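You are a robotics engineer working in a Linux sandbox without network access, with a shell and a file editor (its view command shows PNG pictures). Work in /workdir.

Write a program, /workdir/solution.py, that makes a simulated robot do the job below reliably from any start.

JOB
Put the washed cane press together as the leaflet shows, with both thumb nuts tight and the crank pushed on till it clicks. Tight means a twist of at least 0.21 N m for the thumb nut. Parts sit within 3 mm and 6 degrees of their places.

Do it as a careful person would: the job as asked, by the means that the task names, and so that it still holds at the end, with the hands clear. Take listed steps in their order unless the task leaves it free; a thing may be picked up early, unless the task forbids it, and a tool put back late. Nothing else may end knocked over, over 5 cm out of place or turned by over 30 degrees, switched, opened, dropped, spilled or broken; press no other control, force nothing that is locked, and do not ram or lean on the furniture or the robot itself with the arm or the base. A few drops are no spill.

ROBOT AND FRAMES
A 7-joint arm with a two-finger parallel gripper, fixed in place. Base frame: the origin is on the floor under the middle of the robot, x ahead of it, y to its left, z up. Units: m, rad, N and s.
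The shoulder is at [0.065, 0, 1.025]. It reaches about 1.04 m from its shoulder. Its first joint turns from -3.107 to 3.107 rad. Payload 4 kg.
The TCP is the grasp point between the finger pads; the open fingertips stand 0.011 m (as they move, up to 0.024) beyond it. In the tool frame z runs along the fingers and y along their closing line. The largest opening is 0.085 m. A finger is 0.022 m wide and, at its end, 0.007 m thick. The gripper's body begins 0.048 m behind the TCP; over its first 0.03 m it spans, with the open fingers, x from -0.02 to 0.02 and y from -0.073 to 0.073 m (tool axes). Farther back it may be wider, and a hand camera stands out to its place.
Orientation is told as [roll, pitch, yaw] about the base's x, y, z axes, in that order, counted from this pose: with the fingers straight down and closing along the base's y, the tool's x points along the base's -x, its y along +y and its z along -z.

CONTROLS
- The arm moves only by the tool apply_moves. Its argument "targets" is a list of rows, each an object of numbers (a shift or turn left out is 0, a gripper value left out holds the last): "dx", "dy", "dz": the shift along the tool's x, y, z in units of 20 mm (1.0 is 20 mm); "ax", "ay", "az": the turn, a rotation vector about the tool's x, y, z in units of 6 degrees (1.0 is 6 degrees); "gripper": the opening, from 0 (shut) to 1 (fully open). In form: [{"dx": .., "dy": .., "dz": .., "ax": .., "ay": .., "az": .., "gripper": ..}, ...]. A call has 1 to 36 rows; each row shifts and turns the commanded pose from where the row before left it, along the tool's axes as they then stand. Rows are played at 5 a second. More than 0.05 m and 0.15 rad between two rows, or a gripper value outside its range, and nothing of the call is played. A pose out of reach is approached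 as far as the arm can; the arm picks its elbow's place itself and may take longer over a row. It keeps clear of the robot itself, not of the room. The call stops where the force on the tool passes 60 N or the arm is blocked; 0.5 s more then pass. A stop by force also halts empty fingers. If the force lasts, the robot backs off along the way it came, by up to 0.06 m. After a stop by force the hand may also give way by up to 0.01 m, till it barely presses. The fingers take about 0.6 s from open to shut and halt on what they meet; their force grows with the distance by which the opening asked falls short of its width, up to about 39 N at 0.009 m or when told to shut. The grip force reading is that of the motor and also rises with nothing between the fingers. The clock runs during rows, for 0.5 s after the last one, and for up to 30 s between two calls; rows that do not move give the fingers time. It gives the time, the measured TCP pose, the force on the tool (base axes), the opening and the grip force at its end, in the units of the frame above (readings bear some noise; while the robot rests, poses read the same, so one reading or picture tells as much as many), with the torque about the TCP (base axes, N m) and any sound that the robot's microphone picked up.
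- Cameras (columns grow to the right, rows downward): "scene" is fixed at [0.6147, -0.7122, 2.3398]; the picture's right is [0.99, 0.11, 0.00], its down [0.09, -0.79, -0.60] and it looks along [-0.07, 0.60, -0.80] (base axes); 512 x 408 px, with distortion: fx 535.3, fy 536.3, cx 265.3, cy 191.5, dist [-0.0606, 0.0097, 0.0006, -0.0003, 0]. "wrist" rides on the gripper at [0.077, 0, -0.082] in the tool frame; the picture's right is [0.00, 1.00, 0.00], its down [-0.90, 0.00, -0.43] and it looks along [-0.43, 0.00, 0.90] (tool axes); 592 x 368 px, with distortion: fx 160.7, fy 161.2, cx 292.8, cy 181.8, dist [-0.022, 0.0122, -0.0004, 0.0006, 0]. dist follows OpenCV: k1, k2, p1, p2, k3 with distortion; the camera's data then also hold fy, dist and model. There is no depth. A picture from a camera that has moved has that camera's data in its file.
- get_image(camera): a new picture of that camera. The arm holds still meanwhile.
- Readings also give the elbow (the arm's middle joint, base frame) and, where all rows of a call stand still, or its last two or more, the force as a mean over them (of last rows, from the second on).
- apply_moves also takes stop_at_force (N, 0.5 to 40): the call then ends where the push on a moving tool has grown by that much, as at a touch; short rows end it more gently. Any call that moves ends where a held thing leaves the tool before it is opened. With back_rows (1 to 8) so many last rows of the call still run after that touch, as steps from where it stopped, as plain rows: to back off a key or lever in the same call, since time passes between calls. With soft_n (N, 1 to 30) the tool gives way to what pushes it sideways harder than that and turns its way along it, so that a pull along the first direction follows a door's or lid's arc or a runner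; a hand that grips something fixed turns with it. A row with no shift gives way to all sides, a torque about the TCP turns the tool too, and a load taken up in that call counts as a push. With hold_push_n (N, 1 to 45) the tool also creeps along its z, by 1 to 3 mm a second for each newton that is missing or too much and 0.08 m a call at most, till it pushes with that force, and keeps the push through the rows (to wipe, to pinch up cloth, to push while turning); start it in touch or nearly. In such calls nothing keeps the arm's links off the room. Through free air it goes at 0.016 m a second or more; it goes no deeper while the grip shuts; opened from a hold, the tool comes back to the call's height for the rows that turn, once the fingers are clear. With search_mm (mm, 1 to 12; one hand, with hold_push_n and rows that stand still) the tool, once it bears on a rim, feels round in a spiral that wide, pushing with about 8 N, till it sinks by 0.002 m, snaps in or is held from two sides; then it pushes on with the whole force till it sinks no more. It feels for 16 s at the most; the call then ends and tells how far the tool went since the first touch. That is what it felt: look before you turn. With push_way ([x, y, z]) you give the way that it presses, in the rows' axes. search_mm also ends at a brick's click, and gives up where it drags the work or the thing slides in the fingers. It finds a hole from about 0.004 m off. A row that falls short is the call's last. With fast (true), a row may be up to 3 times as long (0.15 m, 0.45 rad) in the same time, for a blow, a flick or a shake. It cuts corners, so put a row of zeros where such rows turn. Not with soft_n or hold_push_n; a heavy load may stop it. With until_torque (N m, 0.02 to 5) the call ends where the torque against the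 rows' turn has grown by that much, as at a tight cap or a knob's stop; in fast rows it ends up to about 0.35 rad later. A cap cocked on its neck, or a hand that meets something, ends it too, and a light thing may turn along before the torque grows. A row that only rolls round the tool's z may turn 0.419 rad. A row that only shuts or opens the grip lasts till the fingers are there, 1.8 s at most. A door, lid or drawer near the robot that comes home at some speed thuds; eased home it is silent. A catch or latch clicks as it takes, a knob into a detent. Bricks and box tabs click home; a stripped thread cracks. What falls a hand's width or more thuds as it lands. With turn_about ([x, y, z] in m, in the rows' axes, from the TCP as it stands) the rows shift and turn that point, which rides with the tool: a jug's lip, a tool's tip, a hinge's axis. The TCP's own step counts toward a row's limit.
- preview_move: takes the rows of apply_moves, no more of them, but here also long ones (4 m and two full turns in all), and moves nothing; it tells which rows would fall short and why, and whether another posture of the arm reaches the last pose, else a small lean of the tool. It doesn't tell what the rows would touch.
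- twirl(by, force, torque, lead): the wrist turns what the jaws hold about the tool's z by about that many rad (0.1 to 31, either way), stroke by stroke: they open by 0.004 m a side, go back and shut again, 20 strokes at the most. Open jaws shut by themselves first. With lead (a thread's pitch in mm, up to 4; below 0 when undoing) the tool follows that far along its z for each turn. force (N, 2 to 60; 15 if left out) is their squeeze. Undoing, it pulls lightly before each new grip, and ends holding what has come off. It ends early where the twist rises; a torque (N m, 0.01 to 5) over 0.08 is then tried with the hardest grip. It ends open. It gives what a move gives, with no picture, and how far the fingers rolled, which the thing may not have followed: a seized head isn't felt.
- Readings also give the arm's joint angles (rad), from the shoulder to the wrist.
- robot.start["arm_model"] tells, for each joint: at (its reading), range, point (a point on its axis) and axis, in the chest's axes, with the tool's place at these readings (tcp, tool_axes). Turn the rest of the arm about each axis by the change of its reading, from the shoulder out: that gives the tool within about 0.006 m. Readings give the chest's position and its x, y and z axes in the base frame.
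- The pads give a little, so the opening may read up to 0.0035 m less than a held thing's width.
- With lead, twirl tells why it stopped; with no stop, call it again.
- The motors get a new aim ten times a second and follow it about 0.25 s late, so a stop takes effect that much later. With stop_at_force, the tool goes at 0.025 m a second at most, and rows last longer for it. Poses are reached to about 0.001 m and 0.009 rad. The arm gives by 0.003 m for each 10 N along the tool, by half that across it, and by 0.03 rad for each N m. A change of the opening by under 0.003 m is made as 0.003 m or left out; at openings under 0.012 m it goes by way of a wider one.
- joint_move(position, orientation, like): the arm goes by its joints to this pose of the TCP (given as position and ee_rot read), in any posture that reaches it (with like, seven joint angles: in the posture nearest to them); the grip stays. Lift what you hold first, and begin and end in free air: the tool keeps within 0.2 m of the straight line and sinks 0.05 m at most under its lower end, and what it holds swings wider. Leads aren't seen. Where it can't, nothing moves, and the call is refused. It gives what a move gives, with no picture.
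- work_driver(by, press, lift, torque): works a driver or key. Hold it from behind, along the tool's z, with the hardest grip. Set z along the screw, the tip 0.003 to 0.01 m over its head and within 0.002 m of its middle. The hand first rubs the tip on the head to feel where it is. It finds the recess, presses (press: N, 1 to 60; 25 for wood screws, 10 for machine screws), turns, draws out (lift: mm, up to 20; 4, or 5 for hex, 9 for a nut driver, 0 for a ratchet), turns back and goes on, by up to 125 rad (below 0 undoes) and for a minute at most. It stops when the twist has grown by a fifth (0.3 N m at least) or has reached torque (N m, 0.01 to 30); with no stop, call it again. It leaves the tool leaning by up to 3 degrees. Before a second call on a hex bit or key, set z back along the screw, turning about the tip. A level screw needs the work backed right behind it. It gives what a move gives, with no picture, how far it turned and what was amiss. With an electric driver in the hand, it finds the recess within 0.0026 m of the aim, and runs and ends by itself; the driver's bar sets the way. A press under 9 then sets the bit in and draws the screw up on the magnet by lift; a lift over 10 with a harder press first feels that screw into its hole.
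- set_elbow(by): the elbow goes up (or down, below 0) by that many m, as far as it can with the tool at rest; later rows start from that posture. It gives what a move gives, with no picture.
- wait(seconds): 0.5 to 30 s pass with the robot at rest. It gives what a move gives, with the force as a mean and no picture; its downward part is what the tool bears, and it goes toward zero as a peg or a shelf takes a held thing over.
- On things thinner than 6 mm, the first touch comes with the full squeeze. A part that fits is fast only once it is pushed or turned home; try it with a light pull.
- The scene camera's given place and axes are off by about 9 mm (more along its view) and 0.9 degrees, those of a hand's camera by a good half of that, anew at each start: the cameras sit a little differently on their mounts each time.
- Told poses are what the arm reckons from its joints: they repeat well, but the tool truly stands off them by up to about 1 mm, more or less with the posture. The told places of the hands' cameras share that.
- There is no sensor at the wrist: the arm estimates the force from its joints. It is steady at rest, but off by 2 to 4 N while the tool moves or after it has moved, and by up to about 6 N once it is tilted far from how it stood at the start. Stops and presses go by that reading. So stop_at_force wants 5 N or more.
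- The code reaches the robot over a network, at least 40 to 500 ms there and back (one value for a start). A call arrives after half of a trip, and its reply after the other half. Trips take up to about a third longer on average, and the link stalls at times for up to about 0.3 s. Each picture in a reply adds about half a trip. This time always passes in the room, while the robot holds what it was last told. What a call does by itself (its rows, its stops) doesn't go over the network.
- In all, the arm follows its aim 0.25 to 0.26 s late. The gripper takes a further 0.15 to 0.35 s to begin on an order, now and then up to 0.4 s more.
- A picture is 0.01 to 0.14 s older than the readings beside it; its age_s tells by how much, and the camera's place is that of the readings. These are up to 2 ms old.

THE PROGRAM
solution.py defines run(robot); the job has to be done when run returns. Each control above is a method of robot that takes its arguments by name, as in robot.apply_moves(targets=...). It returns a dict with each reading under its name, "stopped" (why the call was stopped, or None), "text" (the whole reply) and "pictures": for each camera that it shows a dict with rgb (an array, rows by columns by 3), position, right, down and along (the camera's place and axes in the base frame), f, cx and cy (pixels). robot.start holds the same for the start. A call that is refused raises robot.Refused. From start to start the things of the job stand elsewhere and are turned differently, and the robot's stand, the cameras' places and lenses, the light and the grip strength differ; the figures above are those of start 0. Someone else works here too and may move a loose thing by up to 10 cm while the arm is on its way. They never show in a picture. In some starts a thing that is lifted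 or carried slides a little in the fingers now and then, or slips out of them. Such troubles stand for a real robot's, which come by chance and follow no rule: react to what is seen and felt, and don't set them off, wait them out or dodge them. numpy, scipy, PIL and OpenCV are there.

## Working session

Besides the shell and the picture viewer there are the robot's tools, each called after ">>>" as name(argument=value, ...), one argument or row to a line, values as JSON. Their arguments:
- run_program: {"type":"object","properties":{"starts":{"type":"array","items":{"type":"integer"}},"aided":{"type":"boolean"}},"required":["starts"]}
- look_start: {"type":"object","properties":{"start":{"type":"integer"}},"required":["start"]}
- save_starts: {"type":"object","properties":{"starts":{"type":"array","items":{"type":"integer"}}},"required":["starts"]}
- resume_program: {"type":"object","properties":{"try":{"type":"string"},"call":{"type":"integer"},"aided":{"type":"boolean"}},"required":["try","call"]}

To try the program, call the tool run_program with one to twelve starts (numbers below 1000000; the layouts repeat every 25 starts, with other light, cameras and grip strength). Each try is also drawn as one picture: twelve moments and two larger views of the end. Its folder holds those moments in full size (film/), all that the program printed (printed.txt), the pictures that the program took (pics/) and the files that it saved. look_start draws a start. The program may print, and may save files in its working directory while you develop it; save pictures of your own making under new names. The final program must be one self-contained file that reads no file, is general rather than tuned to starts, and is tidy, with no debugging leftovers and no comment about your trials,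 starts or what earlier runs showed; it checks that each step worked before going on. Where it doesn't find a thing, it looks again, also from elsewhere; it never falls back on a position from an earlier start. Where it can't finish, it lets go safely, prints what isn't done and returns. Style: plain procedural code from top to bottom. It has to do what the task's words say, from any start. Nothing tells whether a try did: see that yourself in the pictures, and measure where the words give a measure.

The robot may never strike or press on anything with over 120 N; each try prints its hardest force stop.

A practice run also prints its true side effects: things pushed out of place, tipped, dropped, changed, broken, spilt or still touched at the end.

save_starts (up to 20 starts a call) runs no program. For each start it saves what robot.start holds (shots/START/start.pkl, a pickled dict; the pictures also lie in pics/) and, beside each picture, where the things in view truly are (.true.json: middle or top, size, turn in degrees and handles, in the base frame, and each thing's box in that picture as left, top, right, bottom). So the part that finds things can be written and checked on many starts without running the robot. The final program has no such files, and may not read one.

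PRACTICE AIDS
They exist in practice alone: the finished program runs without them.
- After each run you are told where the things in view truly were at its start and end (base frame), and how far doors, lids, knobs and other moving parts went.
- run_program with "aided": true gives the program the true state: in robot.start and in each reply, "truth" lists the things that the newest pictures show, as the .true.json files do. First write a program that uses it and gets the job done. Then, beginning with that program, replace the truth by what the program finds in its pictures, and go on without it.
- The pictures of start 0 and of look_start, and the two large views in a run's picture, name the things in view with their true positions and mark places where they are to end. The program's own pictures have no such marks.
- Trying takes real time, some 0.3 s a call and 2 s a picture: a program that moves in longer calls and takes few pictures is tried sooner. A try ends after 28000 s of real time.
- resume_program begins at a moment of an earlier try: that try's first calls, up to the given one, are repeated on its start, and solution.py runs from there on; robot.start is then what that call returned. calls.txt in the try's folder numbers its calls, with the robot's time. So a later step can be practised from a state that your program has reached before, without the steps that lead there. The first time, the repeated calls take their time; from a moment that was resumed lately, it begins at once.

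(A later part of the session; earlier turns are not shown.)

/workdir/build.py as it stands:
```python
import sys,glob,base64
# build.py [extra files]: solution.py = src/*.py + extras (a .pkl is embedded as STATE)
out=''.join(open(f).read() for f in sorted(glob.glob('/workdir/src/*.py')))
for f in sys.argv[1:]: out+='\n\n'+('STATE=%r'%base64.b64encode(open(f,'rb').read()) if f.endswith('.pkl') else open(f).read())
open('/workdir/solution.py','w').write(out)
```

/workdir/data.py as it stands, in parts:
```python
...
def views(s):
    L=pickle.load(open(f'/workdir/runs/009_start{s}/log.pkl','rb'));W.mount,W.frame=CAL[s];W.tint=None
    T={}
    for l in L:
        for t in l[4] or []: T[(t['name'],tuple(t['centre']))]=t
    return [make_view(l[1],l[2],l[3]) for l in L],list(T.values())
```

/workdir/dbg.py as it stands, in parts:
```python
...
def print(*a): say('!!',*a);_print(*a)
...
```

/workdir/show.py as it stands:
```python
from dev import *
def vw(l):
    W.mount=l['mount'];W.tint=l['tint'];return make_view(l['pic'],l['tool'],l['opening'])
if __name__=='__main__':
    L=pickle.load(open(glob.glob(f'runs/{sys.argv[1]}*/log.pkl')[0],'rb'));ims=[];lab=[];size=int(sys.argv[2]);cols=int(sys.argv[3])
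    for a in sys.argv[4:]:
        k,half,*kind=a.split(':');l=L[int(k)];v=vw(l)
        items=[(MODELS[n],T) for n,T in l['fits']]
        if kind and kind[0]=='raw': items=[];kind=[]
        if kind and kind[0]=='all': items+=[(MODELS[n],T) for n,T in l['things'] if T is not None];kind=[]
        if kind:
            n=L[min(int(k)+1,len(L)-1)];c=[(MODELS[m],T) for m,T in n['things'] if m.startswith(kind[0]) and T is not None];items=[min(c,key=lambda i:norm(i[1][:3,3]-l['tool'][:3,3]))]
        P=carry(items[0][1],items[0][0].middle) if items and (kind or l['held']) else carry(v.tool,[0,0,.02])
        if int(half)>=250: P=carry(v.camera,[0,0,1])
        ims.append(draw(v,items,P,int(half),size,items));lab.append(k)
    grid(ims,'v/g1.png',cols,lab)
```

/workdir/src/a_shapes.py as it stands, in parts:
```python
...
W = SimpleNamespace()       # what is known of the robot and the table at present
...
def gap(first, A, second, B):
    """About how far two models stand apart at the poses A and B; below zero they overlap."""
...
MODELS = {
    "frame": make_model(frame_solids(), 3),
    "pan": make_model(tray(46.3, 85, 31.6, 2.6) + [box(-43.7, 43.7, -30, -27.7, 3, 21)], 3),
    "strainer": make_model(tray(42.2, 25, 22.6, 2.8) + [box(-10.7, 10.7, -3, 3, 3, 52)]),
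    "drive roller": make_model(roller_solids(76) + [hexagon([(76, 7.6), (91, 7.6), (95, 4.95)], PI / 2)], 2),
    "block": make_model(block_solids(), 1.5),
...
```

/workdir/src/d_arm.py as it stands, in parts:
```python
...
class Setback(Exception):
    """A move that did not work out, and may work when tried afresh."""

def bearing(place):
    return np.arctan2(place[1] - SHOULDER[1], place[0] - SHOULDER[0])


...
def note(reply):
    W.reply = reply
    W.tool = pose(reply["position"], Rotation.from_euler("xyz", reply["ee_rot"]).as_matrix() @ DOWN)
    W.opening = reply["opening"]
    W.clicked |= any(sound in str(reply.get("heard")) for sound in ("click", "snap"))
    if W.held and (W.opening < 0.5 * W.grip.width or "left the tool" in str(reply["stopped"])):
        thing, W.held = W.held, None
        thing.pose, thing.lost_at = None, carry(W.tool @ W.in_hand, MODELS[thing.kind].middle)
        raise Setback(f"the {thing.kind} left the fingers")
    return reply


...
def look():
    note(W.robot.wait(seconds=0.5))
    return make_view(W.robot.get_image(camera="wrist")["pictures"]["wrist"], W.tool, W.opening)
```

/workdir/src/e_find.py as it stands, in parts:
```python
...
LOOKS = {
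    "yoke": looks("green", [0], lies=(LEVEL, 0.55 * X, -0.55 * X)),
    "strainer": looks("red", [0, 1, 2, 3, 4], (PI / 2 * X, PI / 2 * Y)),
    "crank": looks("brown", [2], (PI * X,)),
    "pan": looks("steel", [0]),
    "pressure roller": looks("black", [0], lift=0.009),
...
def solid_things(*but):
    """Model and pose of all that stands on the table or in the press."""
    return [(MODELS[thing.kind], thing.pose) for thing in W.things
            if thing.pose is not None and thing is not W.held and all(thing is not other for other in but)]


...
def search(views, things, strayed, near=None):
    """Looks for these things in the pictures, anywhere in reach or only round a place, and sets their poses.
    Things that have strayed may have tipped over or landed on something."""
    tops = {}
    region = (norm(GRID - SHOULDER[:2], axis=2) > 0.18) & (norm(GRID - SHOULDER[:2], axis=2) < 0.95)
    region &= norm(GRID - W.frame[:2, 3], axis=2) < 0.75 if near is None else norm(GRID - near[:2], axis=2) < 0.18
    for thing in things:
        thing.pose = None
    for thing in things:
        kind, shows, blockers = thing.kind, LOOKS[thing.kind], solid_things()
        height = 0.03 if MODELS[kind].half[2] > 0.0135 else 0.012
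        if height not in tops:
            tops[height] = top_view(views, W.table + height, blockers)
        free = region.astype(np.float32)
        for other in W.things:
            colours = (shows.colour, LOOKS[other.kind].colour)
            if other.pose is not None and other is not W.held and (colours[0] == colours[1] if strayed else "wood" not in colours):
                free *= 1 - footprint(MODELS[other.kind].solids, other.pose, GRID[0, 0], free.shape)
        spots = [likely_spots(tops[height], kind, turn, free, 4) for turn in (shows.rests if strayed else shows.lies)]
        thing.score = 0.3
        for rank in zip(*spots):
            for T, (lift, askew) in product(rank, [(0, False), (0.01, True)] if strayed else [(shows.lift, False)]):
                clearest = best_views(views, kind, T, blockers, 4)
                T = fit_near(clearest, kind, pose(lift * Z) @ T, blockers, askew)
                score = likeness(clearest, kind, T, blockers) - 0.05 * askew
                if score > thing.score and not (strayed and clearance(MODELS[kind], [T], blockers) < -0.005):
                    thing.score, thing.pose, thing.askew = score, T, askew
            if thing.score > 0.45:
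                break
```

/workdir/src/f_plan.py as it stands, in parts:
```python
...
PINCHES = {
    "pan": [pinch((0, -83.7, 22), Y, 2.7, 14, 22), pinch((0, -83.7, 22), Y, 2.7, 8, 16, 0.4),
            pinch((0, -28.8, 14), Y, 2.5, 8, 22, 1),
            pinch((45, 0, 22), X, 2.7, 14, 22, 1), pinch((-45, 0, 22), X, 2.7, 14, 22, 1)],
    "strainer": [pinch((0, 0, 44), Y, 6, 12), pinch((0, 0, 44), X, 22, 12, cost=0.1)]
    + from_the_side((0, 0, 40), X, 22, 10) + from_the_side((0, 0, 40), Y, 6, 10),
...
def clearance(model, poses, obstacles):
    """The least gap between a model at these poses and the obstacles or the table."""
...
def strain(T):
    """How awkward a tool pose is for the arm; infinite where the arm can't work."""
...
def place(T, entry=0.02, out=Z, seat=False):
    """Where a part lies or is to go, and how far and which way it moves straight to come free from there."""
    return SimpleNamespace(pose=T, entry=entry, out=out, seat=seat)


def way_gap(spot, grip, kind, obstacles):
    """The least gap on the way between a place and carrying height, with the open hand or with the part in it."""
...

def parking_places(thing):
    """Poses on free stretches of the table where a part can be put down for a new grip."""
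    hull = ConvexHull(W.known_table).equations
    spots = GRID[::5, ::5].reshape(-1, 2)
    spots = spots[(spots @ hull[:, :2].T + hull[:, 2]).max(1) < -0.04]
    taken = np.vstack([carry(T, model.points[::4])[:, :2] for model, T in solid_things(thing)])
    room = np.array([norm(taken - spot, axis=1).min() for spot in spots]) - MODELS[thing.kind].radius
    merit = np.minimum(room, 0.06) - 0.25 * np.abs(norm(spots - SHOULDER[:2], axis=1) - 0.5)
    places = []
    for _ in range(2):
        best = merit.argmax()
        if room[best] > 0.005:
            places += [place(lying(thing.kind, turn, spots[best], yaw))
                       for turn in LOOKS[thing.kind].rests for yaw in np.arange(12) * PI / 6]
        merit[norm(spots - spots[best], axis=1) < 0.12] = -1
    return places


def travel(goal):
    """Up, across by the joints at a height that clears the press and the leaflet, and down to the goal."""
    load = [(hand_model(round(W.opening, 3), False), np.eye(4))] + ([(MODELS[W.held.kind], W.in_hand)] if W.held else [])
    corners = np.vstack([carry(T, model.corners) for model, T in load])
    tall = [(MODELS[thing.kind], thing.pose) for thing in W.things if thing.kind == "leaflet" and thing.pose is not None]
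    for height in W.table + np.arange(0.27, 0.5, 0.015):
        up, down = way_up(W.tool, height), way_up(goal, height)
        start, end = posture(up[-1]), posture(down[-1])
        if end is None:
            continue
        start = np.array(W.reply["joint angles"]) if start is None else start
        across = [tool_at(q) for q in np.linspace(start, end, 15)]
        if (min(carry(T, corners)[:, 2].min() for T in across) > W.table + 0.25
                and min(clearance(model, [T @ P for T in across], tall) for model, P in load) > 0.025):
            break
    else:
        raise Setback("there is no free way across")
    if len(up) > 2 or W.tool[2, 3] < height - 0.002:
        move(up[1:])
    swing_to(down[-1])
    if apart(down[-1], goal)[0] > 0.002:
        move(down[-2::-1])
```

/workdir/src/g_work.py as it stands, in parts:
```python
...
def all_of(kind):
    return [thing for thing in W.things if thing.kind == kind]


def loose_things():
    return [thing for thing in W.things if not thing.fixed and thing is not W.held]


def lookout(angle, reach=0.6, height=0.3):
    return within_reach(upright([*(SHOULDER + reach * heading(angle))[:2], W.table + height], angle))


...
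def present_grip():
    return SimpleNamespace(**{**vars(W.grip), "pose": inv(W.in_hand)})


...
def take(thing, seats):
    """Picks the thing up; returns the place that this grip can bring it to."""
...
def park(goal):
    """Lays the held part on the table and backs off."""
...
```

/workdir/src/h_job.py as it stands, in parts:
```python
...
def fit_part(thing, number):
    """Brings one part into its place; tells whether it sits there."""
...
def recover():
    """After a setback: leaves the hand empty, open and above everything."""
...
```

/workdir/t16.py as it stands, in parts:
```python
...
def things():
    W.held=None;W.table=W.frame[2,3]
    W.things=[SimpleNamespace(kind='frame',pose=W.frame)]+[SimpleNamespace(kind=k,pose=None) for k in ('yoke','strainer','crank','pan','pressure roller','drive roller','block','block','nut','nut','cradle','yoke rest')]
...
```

```bash
cd /workdir && cat src/g_work.py
```

```text
# ---------------------------------------------------------------- getting to know the table

USUAL_TABLE = 0.74
LEFTMOST = 1.55     # the farthest that the arm swings left to look round; beyond is the robot's mast
CAMERA_MOUNT = pose([0.0769, 0, -0.0815], [-0.3488, -0.349, 1.5428])
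LOOSE_KINDS = ("yoke", "strainer", "crank", "pan", "pressure roller", "drive roller", "block", "block", "nut", "nut",
               "cradle", "yoke rest")


def all_of(kind):
    return [thing for thing in W.things if thing.kind == kind]


def loose_things():
    return [thing for thing in W.things if not thing.fixed and thing is not W.held]


def lookout(angle, reach=0.6, height=0.3):
    return within_reach(upright([*(SHOULDER + reach * heading(angle))[:2], W.table + height], angle))


def frame_in(view):
    """The frame's pose from one picture, and how well its outline is supported there."""
    green = sum(cv2.blur(sample(colour_map(view, "green"), pixels(view, np.dstack(
        [GRID, np.full(GRID.shape[:2], W.table + h)]))), (31, 31)) for h in (0.01, 0.06, 0.11, 0.16))
    green *= (norm(GRID - SHOULDER[:2], axis=2) < 0.8) & (GRID[..., 0] > 0.1)
    spot = GRID[np.unravel_index(green.argmax(), green.shape)]
    starts = [pose([*spot, W.table], a * Z) for a in np.radians(np.arange(0, 360, 8))]
    T = best_fit([view], MODELS["frame"], starts, shift_grid(0.1, 0.004), [0.01, 0.01, 0.01, 0, 0, 0.05])
    return T, edge_support([view], MODELS["frame"], T)[0]


def calibrate(views):
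    """Finds how the hand camera sits on its mount, and the frame's pose, from pictures that differ by a roll."""
    pads, frame = pad_model(), MODELS["frame"]
    hand = SimpleNamespace(**vars(views[0]))
    hand.contrast, hand.camera, hand.hand = np.max([view.balanced for view in views], 0) * 150 @ OPPONENT.T, W.mount, []
    hand.__dict__.pop("field", None)
    starts = [pose(z * Z) for z in np.arange(-0.011, 0.012, 0.002)]
    mount = inv(best_fit([hand], pads, starts, shift_grid(0.011, 0.001), [0.003] * 3 + [0] * 3)) @ W.mount
    for view in views:
        view.camera = view.tool @ mount
    starts = [nudged(W.frame, [0, 0, z, 0, 0, a], W.frame[:3, 3]) for z in (-0.01, 0, 0.01) for a in (-0.04, 0, 0.04)]
    first = best_fit(views, frame, starts, shift_grid(0.02, 0.002), [0.01] * 3 + [0, 0, 0.05])

    def sights_at(x):
        camera, T = mount @ pose(x[:3], x[3:6]), nudged(first, x[6:], first[:3, 3])
        return [(view, view.tool @ camera, frame, T, ()) for view in views] + [(hand, camera, pads, np.eye(4), ())]

    x = fit_edges(sights_at, [0.004] * 3 + [0.015] * 3 + [0.01] * 3 + [0.001, 0.001, 0.03], (4, 3, 3, 2, 2, 1.5, 1.5, 1.5))
    W.mount, W.frame = mount @ pose(x[:3], x[3:6]), nudged(first, x[6:], first[:3, 3])
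    W.table, W.things[0].pose = W.frame[2, 3], W.frame
    for view in views:
        view.camera = view.tool @ W.mount
    return min(edge_support(views, frame, W.frame)[0], edge_support([hand], pads, np.eye(4))[0])


def find_frame(hint):
    """Finds the frame with the hand camera, trying the hinted direction first; returns the pictures taken over it."""
    for angle in (bearing(hint[:3, 3]), 0.5, -0.2, 1.1, -0.8):
        travel(lookout(angle, 0.5, 0.33))
        W.frame, support = frame_in(look())
        if support < 0.25:
            continue
        above = within_reach(upright(carry(W.frame, [0, -0.02, 0.3]), bearing(W.frame[:3, 3])))
        views = []
        for roll in (-1.35, -2.7, 0, 1.35, 2.7):
            swing_to(above @ spin(roll * Z))
            views.append(look())
        if calibrate(views) > 0.45:
            tint = np.median([table_grey(view.rgb) for view in views], 0)
            W.tint = tint / tint.mean()
            return views
        W.mount, W.table, W.things[0].pose = CAMERA_MOUNT, USUAL_TABLE, None
    raise Setback("the press frame isn't to be seen")


def find_leaflet(scene, hint, views):
    """The leaflet's stand, which the hand has to keep clear of; hint is the frame as the scene picture has it."""
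    model = MODELS["leaflet"]
    starts = [hint @ pose(0.3 * Y, a * Z) for a in np.radians(np.arange(-36, 37, 3))]
    T = best_fit([scene], model, starts, shift_grid(0.48, 0.008), [0.01, 0.01, 0.002, 0, 0, 0.05], keep=4)
    T = W.frame @ inv(hint) @ T
    views = best_views(views, "leaflet", T, [], 4)
    starts = [T @ spin(a * Z) for a in (-0.04, -0.02, 0, 0.02, 0.04)]
    T = best_fit(views, model, starts, shift_grid(0.04, 0.003), [0.01, 0.01, 0, 0, 0, 0.05])
    return T if edge_support(views, model, T)[0] > 0.35 else None


def sweep(offsets, reach=0.6):
    views = []
    for angle in np.unique(np.minimum(bearing(W.frame[:3, 3]) + np.array(offsets), LEFTMOST)):
        travel(lookout(angle, reach))
        views.append(look())
    return views


def survey():
    scene = make_view(W.robot.start["pictures"]["scene"])
    hint, _ = frame_in(scene)
    views = find_frame(hint)
    all_of("leaflet")[0].pose = find_leaflet(scene, hint, views)
    views += sweep((-0.7, -0.35, 0.3, 0.6, 0.95))
    search(views, loose_things(), False)
    cradle, rollers = all_of("cradle")[0], all_of("drive roller") + all_of("pressure roller")
    if cradle.pose is None and all(roller.pose is not None for roller in rollers):      # it lies hidden under them
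        cradle.pose = pose([*(rollers[0].pose + rollers[1].pose)[:2, 3] / 2, W.table], rollers[0].pose[:3, :3])
    W.known_table = np.vstack([carry(T, model.corners)[:, :2] for model, T in solid_things(*all_of("leaflet"))])


def look_for(things, near=None):
    """Looks for things that aren't where they were: first round the place where they were, then all over."""
    if near is not None:
        views = []
        for side in (-1.2, 1.2):
            travel(lookout(min(bearing(near), LEFTMOST), max(norm(near[:2] - SHOULDER[:2]), 0.36), 0.27) @ spin(side * Z))
            views.append(look())
        search(views, things, True, near)
    for reach in (0.6, 0.42):
        missing = [thing for thing in things if thing.pose is None]
        if missing:
            search(sweep((-1.1, -0.7, -0.35, 0, 0.35, 0.7, 1.1), reach), missing, True)


def has_moved(view, thing):
    """Whether a picture that shows the thing's place plainly has no such thing there."""
    blockers = solid_things(thing)
    if in_sight(view, carry(thing.pose, MODELS[thing.kind].points[::5]), blockers).mean() < 0.6:
        return False
    T = fit_near([view], thing.kind, thing.pose, blockers, thing.askew, 0.004, 0)
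    return likeness([view], thing.kind, T, blockers) < 0.25


# ---------------------------------------------------------------- handling

def see_held(view, in_the_open=True):
    """Measures how the held part sits between the pads, where it may have slid or swung; tells how clearly it shows."""
    kind, blockers = W.held.kind, solid_things()
    model, gripped, closing = MODELS[kind], view.tool @ W.gripped, view.tool[:3, 1]
    across = np.cross(closing, -Z) / norm(np.cross(closing, -Z))
    axes = np.column_stack([across, closing, np.cross(across, closing)])
    pads = carry(view.tool, (tip_of(W.opening) - 0.01) * Z)
    start, sinks = (gripped, np.arange(0, 0.009, 0.0005)) if in_the_open else (view.tool @ W.in_hand, [0])
    T = best_fit([view], model, [start], np.outer(sinks, axes[:, 2]), [0.0003, 0.0005, 0.001, 0.005, 0.02, 0.01],
                 blockers, axes=axes, about=pads)
    support, length = edge_support([view], model, T, blockers)
    if support < 0.52 and in_the_open:
        rolls = np.arange(-12, 13) * 0.07 if kind == "crank" else [0]
        starts = [nudged(gripped @ spin(roll * X), np.r_[0, 0, 0, swing * closing], pads)
                  for swing in np.arange(-12, 13) * 0.06 for roll in rolls]
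        shifts = shift_grid(0.009, 0.0015, across, axes[:, 2]) + 0.004 * axes[:, 2]
        slid = best_fit([view], model, starts, shifts, [0.002, 0.0005, 0.002, 0.05 if kind == "crank" else 0.01, 0.05, 0.02],
                        blockers, keep=5, axes=axes, about=pads)
        share, extent = edge_support([view], model, slid, blockers)
        if share > max(support + 0.1, 0.42) and share * extent > 1.15 * support * length:
            T, support, length, W.gripped = slid, share, extent, inv(view.tool) @ slid
    if support > 0.3 and length > 50:
        W.in_hand = inv(view.tool) @ T
    return support


def present_grip():
    return SimpleNamespace(**{**vars(W.grip), "pose": inv(W.in_hand)})


def see_frame(view):
    """The frame's pose as this picture has it, which cancels the arm's small errors at this posture."""
    blockers = solid_things(W.things[0]) + ([(MODELS[W.held.kind], view.tool @ W.in_hand)] if W.held else [])
    return refine([view], MODELS["frame"], W.frame, [0.001, 0.001, 0.0005, 0, 0, 0.002], blockers, (2, 1.5, 1.5))


def close_in(thing, grip):
    """Brings the open hand just over the thing and measures it; tells whether all round it is as planned."""
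    planned, views = thing.pose, []
    travel(backed_off(thing.pose @ grip.pose, 0.1))
    set_fingers(grip.opening)
    for distance in (0.04, 0.035):
        views.append(look())
        spot, blockers = middle_of(thing), solid_things(thing)
        thing.pose = fit_near(views, thing.kind, thing.pose, blockers, thing.askew, 0.008, 0.05)
        gone = [thing] if likeness(views[-1:], thing.kind, thing.pose, blockers) < 0.3 else []
        gone += [other for other in loose_things() if other is not thing and other.pose is not None and len(views) == 1
                 and norm((middle_of(other) - spot)[:2]) < 0.16 + MODELS[other.kind].radius and has_moved(views[-1], other)]
        if gone:
            look_for(gone, np.mean([middle_of(other) for other in gone], 0))
            return False
        distance_off, angle_off = apart(planned, thing.pose)
        if distance_off > 0.006 or angle_off > 0.15:
            return False
        settle(backed_off(thing.pose @ grip.pose, distance))
    return True


def take(thing, seats):
    """Picks the thing up; returns the place that this grip can bring it to."""
    for _ in range(5):
        if thing.pose is None:
            look_for([thing], thing.lost_at)
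        if thing.pose is None:
            raise Setback(f"the {thing.kind} isn't to be seen")
        plan = plan_move(thing, seats) or plan_move(thing, seats + parking_places(thing))
        if plan is None:
            raise Setback(f"there is no grip on the {thing.kind} as it lies")
        grip, goal = plan
        if close_in(thing, grip):
            break
    else:
        raise Setback(f"the {thing.kind} isn't seen clearly")
    if not play(line(W.tool, thing.pose @ grip.pose, 0.005), stop_at_force=10):
        raise Setback(f"the fingers met something over the {thing.kind}")
    set_fingers(0)
    if abs(W.opening - grip.width) > min(0.003, 0.5 * grip.width):
        raise Setback(f"the fingers did not close on the {thing.kind} as meant")
    W.held, W.grip, W.in_hand = thing, grip, inv(W.tool) @ thing.pose
    W.in_hand[1, 3] -= carry(W.in_hand, grip.point)[1]
    W.gripped = W.in_hand
    go(within_reach(pose(0.04 * Z) @ W.tool), 0.01)
    see_held(look())
    return goal


def aim(goal, distance):
    """Holds the part this far short of its place, by fresh pictures; returns the place as these have it."""
    for _ in range(2):
        view = look()
        if see_held(view) < 0.2 and goal.seat:
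            raise Setback(f"the {W.held.kind} has turned in the fingers")
        if goal.seat and way_gap(goal, present_grip(), W.held.kind, solid_things()) < -0.002:
            raise Setback(f"the {W.held.kind} has slid too far in the fingers")
        target = see_frame(view) @ inv(W.frame) @ goal.pose if goal.seat else goal.pose
        settle(pose(distance * goal.out) @ target @ inv(W.in_hand))
    return target


def short_of(target, out):
    """How far the held part still is from the target, along the way out."""
    middle = MODELS[W.held.kind].middle
    return (carry(W.tool @ W.in_hand, middle) - carry(target, middle)) @ out


def advance(target, out):
    """Moves the held part straight in till it touches something."""
    left = short_of(target, out)
    home = pose(-left * out) @ W.tool
    legs = line(W.tool, pose(0.005 * out) @ home, 0.04) if left > 0.006 else []
    if all(play(line(W.tool, leg, 0.004), stop_at_force=9) for leg in legs):
        play(line(W.tool, pose(-0.008 * out) @ home, 0.001), stop_at_force=6)


def misfit(kind, T, target):
    """How far the part's middle is from its place, and by what angle it is turned from it."""
    middle = MODELS[kind].middle
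    return norm(carry(T, middle) - carry(target, middle)), apart(T, target)[1]


def put(goal):
    """Sets the held part into its place, feeling for the way in where it catches; returns the place as seen."""
    travel(within_reach(pose((goal.entry + 0.015) * goal.out) @ goal.pose @ inv(W.in_hand)))
    height = goal.entry + 0.005
    leeway = 0.002 if W.held.kind == "pan" else 0.005      # the ribs that the pan may land on are low
    for _ in range(4):
        target = aim(goal, height)
        advance(target, goal.out)
        if goal.seat and short_of(target, goal.out) > leeway:
            press(-goal.out, 8, search_mm=4)
            advance(target, goal.out)
        see_held(look(), False)
        distance, angle = misfit(W.held.kind, W.tool @ W.in_hand, target)
        if short_of(target, goal.out) < leeway and distance < 0.007 and angle < 0.12 or not goal.seat:
            return target
        go(pose((height - short_of(target, goal.out)) * goal.out) @ W.tool, 0.005)
    raise Setback(f"the {W.held.kind} doesn't go into its place")


def let_go():
    W.held.pose, W.held = W.tool @ W.in_hand, None
    set_fingers(W.grip.opening)


def park(goal):
    """Lays the held part on the table and backs off."""
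    thing = W.held
    put(goal)
    let_go()
    thing.pose, thing.askew = goal.pose, False
    go(backed_off(W.tool, 0.035), 0.01)


def shows_seated(views, thing, target):
    """Whether the pictures show the part in its place rather than somewhere near it; also notes where it is."""
    model, blockers = MODELS[thing.kind], solid_things(thing)
    home = refine(views, model, target, [0.0008] * 3 + [0.012] * 3, blockers)
    shifts = np.vstack([shift_grid(0.008, 0.002) + h * Z for h in np.arange(0, 0.013, 0.002)])
    starts = [target] if thing.pose is None else [target, thing.pose]
    near = best_fit(views, model, starts, shifts, [0.003] * 3 + [0.05] * 3, blockers)
    at_home, nearby = (edge_support(views, model, T, blockers)[0] for T in (home, near))
    thing.pose = None if max(at_home, nearby) < 0.33 else near if nearby > at_home + 0.12 else home
    thing.lost_at, thing.askew = carry(target, model.middle), True
    return thing.pose is not None and all(np.less(misfit(thing.kind, thing.pose, target), (0.0028, 0.09)))


def views_round(place):
    """Pictures of a place in the press from above, with the camera on three sides."""
    views = []
    for side in (-1.6, 0, 1.6):
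        travel(within_reach(upright([*place[:2], W.table + 0.27], bearing(place) + side)))
        views.append(look())
    return views


def is_seated(thing, target):
    """Checks from just above that the part is in its place, and in doubt from other sides too."""
    views = [look()]
    return shows_seated(views, thing, target) or shows_seated(views + views_round(target[:3, 3]), thing, target)
```

```bash
cd /workdir && cat src/h_job.py; cat t34.py ex14.py
```

```text
# ---------------------------------------------------------------- the leaflet's steps

DRIVE_AXIS, YOKE_TOP, NUT_START, SHAFT_END, HUB_HOME = 115, 206, 213, 95, 76.5
NUT_TORQUE, NUT_PITCH = 0.32, 1.25


def seats_at(x, y, z, turns, entry, out=Z):
    """The seats at a place in the frame (mm) for these turns of the part."""
    return [place(W.frame @ pose(np.array([x, y, z]) * MM, turn), entry * MM, W.frame[:3, :3] @ out, True) for turn in turns]


def seats_of(kind, number):
    either_way = (LEVEL, PI * Z)
    rolls = (0, 0.2, -0.2, 0.35, -0.35)
    if kind == "pan":
        return seats_at(0, -29.6, 12, [LEVEL], 190)
    if kind == "strainer":
        pan = carry(inv(W.frame) @ all_of("pan")[0].pose, [0, -0.0562, 0]) / MM
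        return seats_at(pan[0], pan[1], 16, either_way, 30)
    if kind == "drive roller":
        return seats_at(0, 0, DRIVE_AXIS, [roll * X for roll in rolls], 92)
    if kind == "block":
        x = 55 * (1 - 2 * number)
        return seats_at(x, 0, 123, either_way, 76) + seats_at(x, 0, 160, (PI * X, PI * Y), 76)
    if kind == "pressure roller":
        return seats_at(0, 0, 168, [(spin(end) @ spin(roll * X))[:3, :3] for end in either_way for roll in rolls], 39)
    if kind == "yoke":
        return seats_at(0, 0, 198.5, either_way, 26)
    if kind == "nut":
        return seats_at(*STUDS[number], NUT_START, [k * PI / 6 * Z for k in range(12)], STUD_TOP - NUT_START)
    roll = see_shaft()
    return seats_at(HUB_HOME, 0, DRIVE_AXIS, [(roll + k * PI / 3) * X for k in range(6)], SHAFT_END - HUB_HOME + 3, X)


def see_shaft():
    """How the hexagon on the drive roller's end is turned, from a corner that points to the back."""
    model = make_model([hexagon([(76, 7.6), (91, 7.6), (95, 4.95)], 0)], 1)
    travel(beside_shaft(125, 125))
    set_fingers(FULL_OPEN)
    views = [look()]
    go(beside_shaft(115, 115, 0.55))
    views.append(look())
    rolls = np.radians(np.arange(-30, 30, 2))
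    fits = [refine(views, model, W.frame @ pose(DRIVE_AXIS * MM * Z, roll * X), [0.001, 0.0007, 0.0005, 0, 0, 0],
                   reaches=(2, 1.5, 1.5), axes=W.frame[:3, :3]) for roll in rolls]
    support = np.array([edge_support(views, model, T)[0] for T in fits])
    return np.angle(np.exp(6j * rolls) @ (support - support.min()) ** 4) / 6


def tighten(nut):
    """Runs a nut that sits on its stud down to the yoke and tightens it, with the hand upright over it."""
    centre = nut.pose[:3, 3]
    facing = np.arctan2(W.tool[1, 0], W.tool[0, 0])
    over = upright(centre + (tip_of(0.032) + 0.002) * Z, facing)
    if apart(W.tool, over)[1] > 0.02:
        go(backed_off(W.tool, 0.025), 0.01)
        settle(pose(0.025 * Z) @ over)
    play(line(W.tool, over, 0.003), stop_at_force=10)
    rolled = 0
    for _ in range(6):
        reply = note(W.robot.twirl(by=31, force=15, torque=NUT_TORQUE, lead=NUT_PITCH))
        rolled += reply["fingers rolled"]
        if reply["stopped"]:
            break
    go(backed_off(W.tool, 0.035), 0.01)
    nut.pose = pose((YOKE_TOP * MM + W.table - centre[2]) * Z) @ nut.pose
    return "torque asked" in str(reply["stopped"])


def push_on(goal):
    """Slides the crank's hub onto the shaft and pushes till it clicks."""
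    travel(within_reach(pose((goal.entry + 0.015) * goal.out) @ goal.pose @ inv(W.in_hand)))
    W.clicked = False
    for _ in range(3):
        target = aim(goal, goal.entry)
        press(-goal.out, 8, search_mm=4)
        if W.clicked or short_of(target, goal.out) < 0.011:
            for force in (14, 20, 26):
                if not W.clicked:
                    press(-goal.out, force, 5)
            press(-goal.out, 1, 5)
            return
        go(pose((goal.entry - short_of(target, goal.out)) * goal.out) @ W.tool, 0.005)
    raise Setback("the crank doesn't go onto the shaft")


def beside_shaft(x, z, lean=0.3):
    """A tool pose on the crank side (mm in the frame), leaning clear of the press, with the camera outside."""
    return W.frame @ pose([x * MM, 0, z * MM], lean * Y) @ upright([0, 0, 0], 0)


def see_crank(crank):
    """How far the crank's hub stands off its place on the shaft, and by what angle the crank is off hanging
    straight down; None if it isn't on the shaft."""
    view, model, blockers = look(), MODELS["crank"], solid_things(crank)
    hanging = W.frame @ pose([HUB_HOME * MM, 0, DRIVE_AXIS * MM], -PI / 2 * X)
    starts = [hanging @ spin(a * X) for a in np.radians(np.arange(-180, 180, 3))]
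    T = best_fit([view], model, starts, np.outer(np.arange(-0.002, 0.016, 0.001), hanging[:3, 0]),
                 [0.003, 0.0005, 0.0005, 0.05, 0.005, 0.005], blockers, axes=W.frame[:3, :3], about=hanging[:3, 3])
    crank.pose, crank.lost_at = T if likeness([view], "crank", T, blockers) > 0.25 else None, hanging[:3, 3]
    return None if crank.pose is None else ((inv(hanging) @ T)[0, 3], turn_of(inv(hanging) @ T)[0])


def push_home(standoff):
    """Pushes the hub on with the shut fingertips."""
    set_fingers(0)
    start = beside_shaft(HUB_HOME + 28 + 20 + standoff / MM, DRIVE_AXIS + 12)
    go(start, 0.01)
    for force in (12, 22, 32, 42):
        if force == 12 or not W.clicked:
            press(-W.frame[:3, 0], force, 10)
    go(start, 0.01)


def set_straight(crank):
    """Brings the handle to the lowest point between the fingers, without squeezing it."""
    down = beside_shaft(HUB_HOME + 76, DRIVE_AXIS - 82 + 12)
    if posture(down) is not None and clearance(hand_model(FULL_OPEN), way_up(down, W.table + 0.2), solid_things(crank)) > 0.003:
        set_fingers(FULL_OPEN)
        go(pose(0.06 * Z) @ down)
        if play(line(W.tool, down, 0.01), stop_at_force=10):
            set_fingers(0.027)
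            set_fingers(0.05)
        go(pose(0.06 * Z) @ down)


def fit_crank(crank):
    """Puts the crank on, unless it already hangs there; tells whether it has clicked home."""
    outside = beside_shaft(HUB_HOME + 65, DRIVE_AXIS + 45)
    seen = None
    if was_last_near(crank, outside[:3, 3], 0.08):
        travel(outside)
        seen = see_crank(crank)
    if seen is None:
        push_on(fetch(crank, seats_of("crank", 0)))
        let_go()
        go(W.tool @ pose(-0.04 * Z), 0.01)
        seen = see_crank(crank)
    if seen is not None and (seen[0] > 0.0025 or not W.clicked):
        travel(outside)
        push_home(seen[0])
        go(outside)
        set_fingers(0.05)
        seen = see_crank(crank)
    if seen is not None and abs(seen[1]) > 0.04:
        travel(outside)
        set_straight(crank)
        go(outside)
        seen = see_crank(crank)
    return seen is not None and seen[0] < (0.003 if W.clicked else 0.0015)


def fetch(thing, seats):
    """Takes the part in a grip that can bring it to a seat, putting it down for a new grip where need be."""
    for _ in range(4):
        goal = take(thing, seats)
        if goal.seat:
            return goal
        park(goal)
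    raise Setback(f"there is no good grip on the {thing.kind}")


def was_last_near(thing, place, distance):
    """Whether the part was last seen, or was lost, over this place and off the table."""
    last = thing.lost_at if thing.pose is None else middle_of(thing)
    return last is not None and norm((last - place)[:2]) < distance and last[2] > W.table + 0.022


def is_there_already(thing, seat):
    """Whether a part that was left or lost over its place is in it after all; a nut may be at any height on its stud."""
    middle = carry(seat.pose, MODELS[thing.kind].middle)
    if not was_last_near(thing, middle, 0.02):
        return False
    views = views_round(middle)
    return any(shows_seated(views, thing, pose(-depth * Z) @ seat.pose) for depth in ((0, 0.0035, 0.007) if thing.kind == "nut" else (0,)))


def fit_part(thing, number):
    """Brings one part into its place; tells whether it sits there."""
    if thing.kind == "crank":
        return fit_crank(thing)
    seats = seats_of(thing.kind, number)
    target = seats[0].pose
    if not is_there_already(thing, seats[0]):
        target = put(fetch(thing, seats))
        let_go()
    if thing.kind == "nut":
        return tighten(thing) and is_seated(thing, pose((YOKE_TOP - NUT_START) * MM * Z) @ target)
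    go(backed_off(W.tool, 0.035), 0.01)
    return is_seated(thing, target)


def set_down():
    """Puts the held part on a free stretch of the table, as it lies in the fingers."""
    grip = present_grip()
    for spot in sorted(parking_places(W.held), key=lambda spot: strain(spot.pose @ grip.pose))[:12]:
        if strain(spot.pose @ grip.pose) < np.inf and way_gap(spot, grip, W.held.kind, solid_things()) > 0:
            park(spot)
            return


def recover():
    """After a setback: leaves the hand empty, open and above everything."""
    for _ in range(3):
        try:
            if W.held:
                set_down()
            elif W.grip and W.opening < W.grip.opening - 0.003:
                set_fingers(W.grip.opening)
            move(way_up(backed_off(W.tool, 0.02), W.table + 0.3))
            return
        except (Setback, W.robot.Refused) as trouble:
            print("Setback:", trouble)


def do_step(kind, number):
    """One step of the leaflet, tried afresh after a setback; tells whether it is done."""
    thing = min((thing for thing in all_of(kind) if not thing.fixed), key=lambda thing: thing.pose is None)
    for _ in range(6):
        try:
            if fit_part(thing, number):
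                thing.fixed = True
                return True
            print(f"Setback: the {kind} doesn't sit in its place")
        except (Setback, W.robot.Refused) as trouble:
            print("Setback:", trouble)
            recover()
    return False


STEPS = (("pan", 0), ("strainer", 0), ("drive roller", 0), ("block", 0), ("block", 1), ("pressure roller", 0),
         ("yoke", 0), ("nut", 0), ("nut", 1), ("crank", 0))


def run(robot):
    W.robot, W.mount, W.tint, W.table = robot, CAMERA_MOUNT, None, USUAL_TABLE
    W.held, W.grip, W.clicked = None, None, False
    W.things = [SimpleNamespace(kind=kind, pose=None, fixed=kind not in LOOSE_KINDS, askew=False, lost_at=None)
                for kind in ("frame", "leaflet") + LOOSE_KINDS]
    note(robot.start)
    left = list(STEPS)
    try:
        survey()
        while left and do_step(*left[0]):
            left.pop(0)
    except (Setback, robot.Refused) as trouble:
        print("Setback:", trouble)
    recover()
    print("Not done: " + ", ".join(kind for kind, _ in left) if left else "The press is put together.")
from dev import *
from show import vw
import dev
vars(W).update(pickle.load(open('runs/026_start11/state_853.pkl','rb')))
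L=pickle.load(open('runs/026_start11/log.pkl','rb'))
views=[vw(L[k]) for k in (149,150)]
G=dev._g
old=G['likeness']
def lk(v,kind,T,b=()):
    r=old(v,kind,T,b);print(round(r,2),round(edge_support(v,MODELS[kind],T,b)[0],2),carry(T,MODELS[kind].middle).round(3),round(clearance(MODELS[kind],[T],b),4));return r
G['likeness']=lk
t=all_of('pressure roller')[0]
search(views,[t],True,t.lost_at)
print(all_of('cradle')[0].pose.round(3),[t for t in L[149]['truth'] if 'cradle' in t['name']])
def see_shaft(): return 0.0
def drop_test(kinds,times):
    for kind in kinds:
        thing=[t for t in all_of(kind) if not t.fixed][0]
        say('==',kind,W.robot.n)
        for k in range(times+1):
            try:
                goal=fetch(thing,seats_of(kind,0))
                if k==times: set_down();recover();break
                move(way_up(W.tool,W.table+.28))
                h,W.held=W.held,None;h.pose=None;h.lost_at=carry(W.tool@W.in_hand,MODELS[kind].middle)
                set_fingers(W.grip.opening);W.robot.wait(seconds=2)
                r=W.robot.get_image(camera='scene')
                for t in r['truth']:
                    if t['name']==NAME.get(kind,kind): say('!! dropped',kind,((t['centre']-h.lost_at)*1e3).round()[:2],'z',round((t['centre'][2]-W.table)*1e3),'tilt',t['tilt'])
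                state('drop')
            except (Setback,W.robot.Refused) as e:
                print('FAILED',kind,e);recover();break
def run(robot):
  try:
    restore(robot,N)
    drop_test(('strainer','nut','yoke','crank','block','pan','pressure roller'),3)
  finally: dump()
N=34
```

```bash
cd /workdir && cp -r src src_v3 && python - <<'EOF'
import re
def sub(f,a,b):
    s=open(f).read(); assert s.count(a)==1,(f,a,s.count(a)); open(f,'w').write(s.replace(a,b))
# 1 strayed search
sub('src/e_find.py','''        thing.score = 0.3
        for rank in zip(*spots):
            for T, (lift, askew) in product(rank, [(0, False), (0.01, True)] if strayed else [(shows.lift, False)]):
''','''        supports = {(shows.lift, False), (0, False), (0.01, True)} if strayed else {(shows.lift, False)}
        bulk = solid_things(*(other for other in W.things if LOOKS[other.kind].colour == "wood"))
        thing.score = 0.3
        for rank in zip(*spots):
            for T, (lift, askew) in product(rank, supports):
''')
sub('src/e_find.py','clearance(MODELS[kind], [T], blockers) < -0.005)','clearance(MODELS[kind], [T], bulk) < -0.005)')
# 3 hard stops
sub('src/d_arm.py','''    W.clicked |= any(''','''    W.knocks += "passed its limit" in str(reply["stopped"])
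    W.clicked |= any(''')
sub('src/h_job.py','''    W.held, W.grip, W.clicked = None, None, False
''','''    W.held, W.grip, W.clicked, W.knocks = None, None, False, 0
''')
sub('src/g_work.py','''        travel(lookout(angle, reach))
        views.append(look())
    return views


def survey''','''        try:
            travel(lookout(angle, reach))
        except NoWay:
            continue
        views.append(look())
    return views


def survey''')
sub('src/d_arm.py','''def bearing(place):''','''class NoWay(Setback):
    """A move that was not begun, since no free way was found for it."""


def bearing(place):''')
sub('src/f_plan.py','raise Setback("there is no free way across")','raise NoWay("there is no free way across")')
# 2 no grip
sub('src/g_work.py','''            raise Setback(f"there is no grip on the {thing.kind} as it lies")''','''            raise NoWay(f"there is no grip on the {thing.kind} as it lies")''')
sub('src/h_job.py','''def fetch(thing, seats):''','''def make_room(thing):
    """Lays the nearest other part aside, if there is one in the fingers' way."""
    def distance(other):
        return gap(MODELS[other.kind], other.pose, MODELS[thing.kind], thing.pose)

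    others = [other for other in loose_things() if other is not thing and other.kind in PINCHES and other.pose is not None]
    if thing.pose is not None and others and min(map(distance, others)) < 0.03:
        nearest = min(others, key=distance)
        goal = take(nearest, [place(spot.pose, seat=True) for spot in parking_places(nearest)])
        park(place(goal.pose))


def fetch(thing, seats):''')
sub('src/h_job.py','''    thing = min((thing for thing in all_of(kind) if not thing.fixed), key=lambda thing: thing.pose is None)
    for _ in range(6):
        try:
            if fit_part(thing, number):
                thing.fixed = True
                return True
            print(f"Setback: the {kind} doesn't sit in its place")
        except (Setback, W.robot.Refused) as trouble:
            print("Setback:", trouble)
            recover()
    return False
''','''    things = sorted((thing for thing in all_of(kind) if not thing.fixed), key=lambda thing: thing.pose is None)
    blocked = None
    for _ in range(6):
        thing = things[0]
        try:
            if blocked:
                make_room(blocked)
                blocked = None
            if fit_part(thing, number):
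                thing.fixed = True
                return True
            print(f"Setback: the {kind} doesn't sit in its place")
        except (Setback, W.robot.Refused) as trouble:
            print("Setback:", trouble)
            recover()
            blocked = thing if isinstance(trouble, NoWay) and not blocked else None
        if W.knocks > 1:
            break
    return False
''')
EOF
grep -rn "passed its limit" runs/*/log.txt | head -5; grep -rhn "stopped" runs/023_start11/calls.txt | head -3; cat runs/*/log.txt | grep '^  #' | sed -e 's/^  #[0-9]* //' -e 's/{[^}]*}//' | cut -c1-70 | sed 's/[-0-9.]\+/N/g' | sort | uniq -c | sort -rn | head -30
```

```text
runs/025_start11/log.txt:17:  #608 apply_moves {} stopped in row 6: the force on the tool passed its limit at 69 N (the  [-3.5, -0.9, 5.0] {'stops so far': '1, the hardest at 69 N'}
runs/025_start11/log.txt:18:!! Setback: stopped in row 6: the force on the tool passed its limit at 69 N (the readings are from after the stop); the commanded pose is now the measured one
runs/025_start11/log.txt:19:  #612 apply_moves {} stopped in row 6: the force on the tool passed its limit at 84 N (the  [-2.3, -1.1, 4.9] {'stops so far': '2, the hardest at 84 N'}
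runs/025_start11/log.txt:20:!! Setback: stopped in row 6: the force on the tool passed its limit at 84 N (the readings are from after the stop); the commanded pose is now the measured one
runs/025_start11/log.txt:21:  #615 apply_moves {} stopped in row 6: the force on the tool passed its limit at 80 N (the  [-2.2, -1.7, 4.5] {'stops so far': '3, the hardest at 84 N'}
     77 apply_moves  stopped in row N: the force on the tool changed by as mu
     44 apply_moves  stopped in row N: the force on the tool changed by as muc
     40 twirl   [N, N, N] {'fingers rolled': N, 'strokes': N}
     17 apply_moves   [N, N, N] {'heard': 'thud'}
     15 apply_moves  stopped in row N: it sank and bears again, or is held fro
     13 twirl  the twist at the wrist rose to the torque asked for [N, N,
     11 apply_moves   [N, N, N] {}
      6 apply_moves  stopped in row N: the held thing left the tool; the comma
      5 apply_moves  stopped in row N: the force on the tool passed its limit 
      4 twirl  the twist at the wrist rose to the torque asked for [N, N, 
      3 twirl  the twist at the wrist rose to the torque asked for [N, N
      2 apply_moves   [N, N, N] {'the tool went since the first touch':
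      1 joint_move  the held thing left the tool; the commanded pose is now th
      1 apply_moves   [N, N, N] {'the tool went since the first touch': 
      1 apply_moves   [N, N, N] {'the tool went since the first touch'
      1 apply_moves   [N, N, N] {'heard': 'thud, thud, thud'}
      1 apply_moves   [N, N, N] {'heard': 'snap'}
```

```bash
cd /workdir && sed -n 1,40p runs/025_start11/log.txt | cut -c1-220; sed -n 600,620p runs/025_start11/calls.txt | cut -c1-200
```

```text
== crank 517 t 82.5
  shaft roll 8.9
  plan crank ([5.0, 0.0, 0.0], [0.0, 1.0, 0.0], 'lean 18/20', True, '[76.5, 0.0, 115.0][8.9, 0.0, 0.0]')
  moved[2] cradle err[-82.0, 101.8, -0.3] tilt 0
  search [3, 4] True [('crank', 0.3), ('cradle', 0.3)]
  search [5, 6, 7, 8, 9, 10, 11] False [('crank', 0.37), ('cradle', 0.3)]
  search [12, 13, 14, 15, 16, 17, 18] False [('cradle', 0.3)]
  close_in[2..18] False err[-5.8, 11.1, -0.8] tilt 90
  plan crank None
  plan crank ([7.0, 0.0, 0.0], [0.0, 1.0, 0.0], 'lean 0/0', False, '[245.4, -196.9, 12.8][0.1, -0.0, 75.0]')
  close_in[19..19] False err[3.0, 11.6, -0.3] tilt 90
  plan crank None
  plan crank ([7.0, 0.0, 0.0], [0.0, 1.0, 0.0], 'lean 0/0', False, '[245.4, -196.9, 12.8][0.1, -0.0, 75.0]')
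  close_in[20..21] True err[2.7, 10.6, 1.5] tilt 90
  #604 apply_moves {'stop_at_force': 10} stopped in row 8: the force on the tool changed by as much as was aske [-2.4, 0.5, 1.9] {}
!! Setback: the fingers met something over the crank
  #608 apply_moves {} stopped in row 6: the force on the tool passed its limit at 69 N (the  [-3.5, -0.9, 5.0] {'stops so far': '1, the hardest at 69 N'}
!! Setback: stopped in row 6: the force on the tool passed its limit at 69 N (the readings are from after the stop); the commanded pose is now the measured one
  #612 apply_moves {} stopped in row 6: the force on the tool passed its limit at 84 N (the  [-2.3, -1.1, 4.9] {'stops so far': '2, the hardest at 84 N'}
!! Setback: stopped in row 6: the force on the tool passed its limit at 84 N (the readings are from after the stop); the commanded pose is now the measured one
  #615 apply_moves {} stopped in row 6: the force on the tool passed its limit at 80 N (the  [-2.2, -1.7, 4.5] {'stops so far': '3, the hardest at 84 N'}
!! Setback: stopped in row 6: the force on the tool passed its limit at 80 N (the readings are from after the stop); the commanded pose is now the measured one
  #618 apply_moves {} stopped in row 6: the force on the tool passed its limit at 79 N (the  [0.2, -1.2, 4.4] {'stops so far': '4, the hardest at 84 N'}
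!! Setback: stopped in row 6: the force on the tool passed its limit at 79 N (the readings are from after the stop); the commanded pose is now the measured one
  #622 apply_moves {} stopped in row 6: the force on the tool passed its limit at 82 N (the  [1.5, 1.4, 4.1] {'stops so far': '5, the hardest at 84 N'}
!! Setback: stopped in row 6: the force on the tool passed its limit at 82 N (the readings are from after the stop); the commanded pose is now the measured one
!! False
```

```bash
cd /workdir && python - <<'EOF'
def sub(f,a,b):
    s=open(f).read(); assert s.count(a)==1,(f,a,s.count(a)); open(f,'w').write(s.replace(a,b))
sub('src/f_plan.py','''def parking_places(thing):
    """Poses on free stretches of the table where a part can be put down for a new grip."""''','''def parking_places(thing, turns=None):
    """Poses on free stretches of the table where a part can be put down: turned so, or else as it can rest."""''')
sub('src/f_plan.py','''for turn in LOOKS[thing.kind].rests for yaw''','''for turn in turns or LOOKS[thing.kind].rests for yaw''')
sub('src/h_job.py','''    """Puts the held part on a free stretch of the table, as it lies in the fingers."""
    grip = present_grip()
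    for spot in sorted(parking_places(W.held), key=lambda spot: strain(spot.pose @ grip.pose))[:12]:
        if strain(spot.pose @ grip.pose) < np.inf and way_gap(spot, grip, W.held.kind, solid_things()) > 0:
            park(spot)
            return
''','''    """Puts the held part on a free stretch of the table: flat if the grip allows, else as it hangs."""
    grip = present_grip()
    for turns in (None, [(W.tool @ W.in_hand)[:3, :3]]):
        for spot in sorted(parking_places(W.held, turns), key=lambda spot: strain(spot.pose @ grip.pose))[:12]:
            if strain(spot.pose @ grip.pose) < np.inf and way_gap(spot, grip, W.held.kind, solid_things()) > -0.002:
                park(spot)
                return
''')
sub('src/h_job.py','''    for _ in range(3):
        try:
            if W.held:''','''    knocks = W.knocks
    for _ in range(3):
        try:
            if W.held:''')
sub('src/h_job.py','''            print("Setback:", trouble)


def do_step''','''            print("Setback:", trouble)
            if W.knocks > knocks:
                return


def do_step''')
sub('src/h_job.py','if W.knocks > 1:','if W.knocks > 1 or W.held:')
EOF
python t34.py 2>&1 | tail -8
```

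```text
0.64 0.65 [0.655 0.142 0.771] -0.0073
0.64 0.65 [0.655 0.142 0.77 ] -0.008
0.63 0.64 [0.655 0.142 0.766] -0.011
[[-0.196 -0.981  0.     0.611]
 [ 0.981 -0.196  0.     0.14 ]
 [ 0.     0.     1.     0.74 ]
 [ 0.     0.     0.     1.   ]] [{'name': 'roller cradle', 'centre': [0.609, 0.139, 0.749], 'size': [0.1, 0.17, 0.018], 'yaw': -88.0, 'tilt': 0, 'foot_top_z': [0.74, 0.758]}]
```

```bash
cd /workdir && cat dev.py show.py; python build.py dbg.py && python -c "import ast;ast.parse(open('solution.py').read());print('ok')"; python -m pyflakes solution.py 2>/dev/null | head
```

```text
import pickle,json,glob,sys,time
import numpy as np, cv2
def load(*parts):
    g={}
    for f in sorted(glob.glob('/workdir/src/*.py')):
        exec(compile(open(f).read(),f,'exec'),g)
    return g
_g=load();globals().update({k:v for k,v in _g.items() if not k.startswith('__')})
def grid(ims,out,cols,labels=None):
    h=max(i.shape[0] for i in ims);w=max(i.shape[1] for i in ims)
    rows=(len(ims)+cols-1)//cols
    M=np.zeros((rows*h,cols*w,3),np.uint8)
    for k,i in enumerate(ims):
        i=np.ascontiguousarray(np.clip(i,0,255).astype(np.uint8)[...,::-1])
        if labels: cv2.putText(i,str(labels[k]),(3,16),0,0.5,(255,0,255),2)
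        M[k//cols*h:k//cols*h+i.shape[0],k%cols*w:k%cols*w+i.shape[1]]=i
    cv2.imwrite(out,M)
def draw(v,items,P,half,size,blockers=()):
    u=pixels(v,np.array([P],float))[0];s=size/(2*half)
    A=np.array([[s,0,size/2-s*u[0]],[0,s,size/2-s*u[1]]])
    im=np.clip(cv2.warpAffine(v.rgb,A,(size,size),flags=cv2.INTER_CUBIC),0,255).astype(np.uint8)
    for m,T in items:
        p,uv,n,w=outline(v,m,T,blockers)
        for q in uv*s+A[:,2]: cv2.circle(im,(int(q[0]*16),int(q[1]*16)),10,(255,0,255),-1,cv2.LINE_AA,4)
    return im
def truth(s): return json.load(open(f'/workdir/shots/{s%25}/pics/000_scene.true.json'))['things']
NOM=pose([.07688,0,-.0815],[-.3488,-.349,1.5428])
from dev import *
def vw(l):
    W.mount=l['mount'];W.tint=l['tint'];return make_view(l['pic'],l['tool'],l['opening'])
if __name__=='__main__':
    L=pickle.load(open(glob.glob(f'runs/{sys.argv[1]}*/log.pkl')[0],'rb'));ims=[];lab=[];size=int(sys.argv[2]);cols=int(sys.argv[3])
    for a in sys.argv[4:]:
        k,half,*kind=a.split(':');l=L[int(k)];v=vw(l)
        items=[(MODELS[n],T) for n,T in l['fits']]
        if kind and kind[0]=='raw': items=[];kind=[]
        if kind and kind[0]=='all': items+=[(MODELS[n],T) for n,T in l['things'] if T is not None];kind=[]
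        if kind:
            n=L[min(int(k)+1,len(L)-1)];c=[(MODELS[m],T) for m,T in n['things'] if m.startswith(kind[0]) and T is not None];items=[min(c,key=lambda i:norm(i[1][:3,3]-l['tool'][:3,3]))]
        P=carry(items[0][1],items[0][0].middle) if items and (kind or l['held']) else carry(v.tool,[0,0,.02])
        if int(half)>=250: P=carry(v.camera,[0,0,1])
        ims.append(draw(v,items,P,int(half),size,items));lab.append(k)
    grid(ims,'v/g1.png',cols,lab)
ok
```

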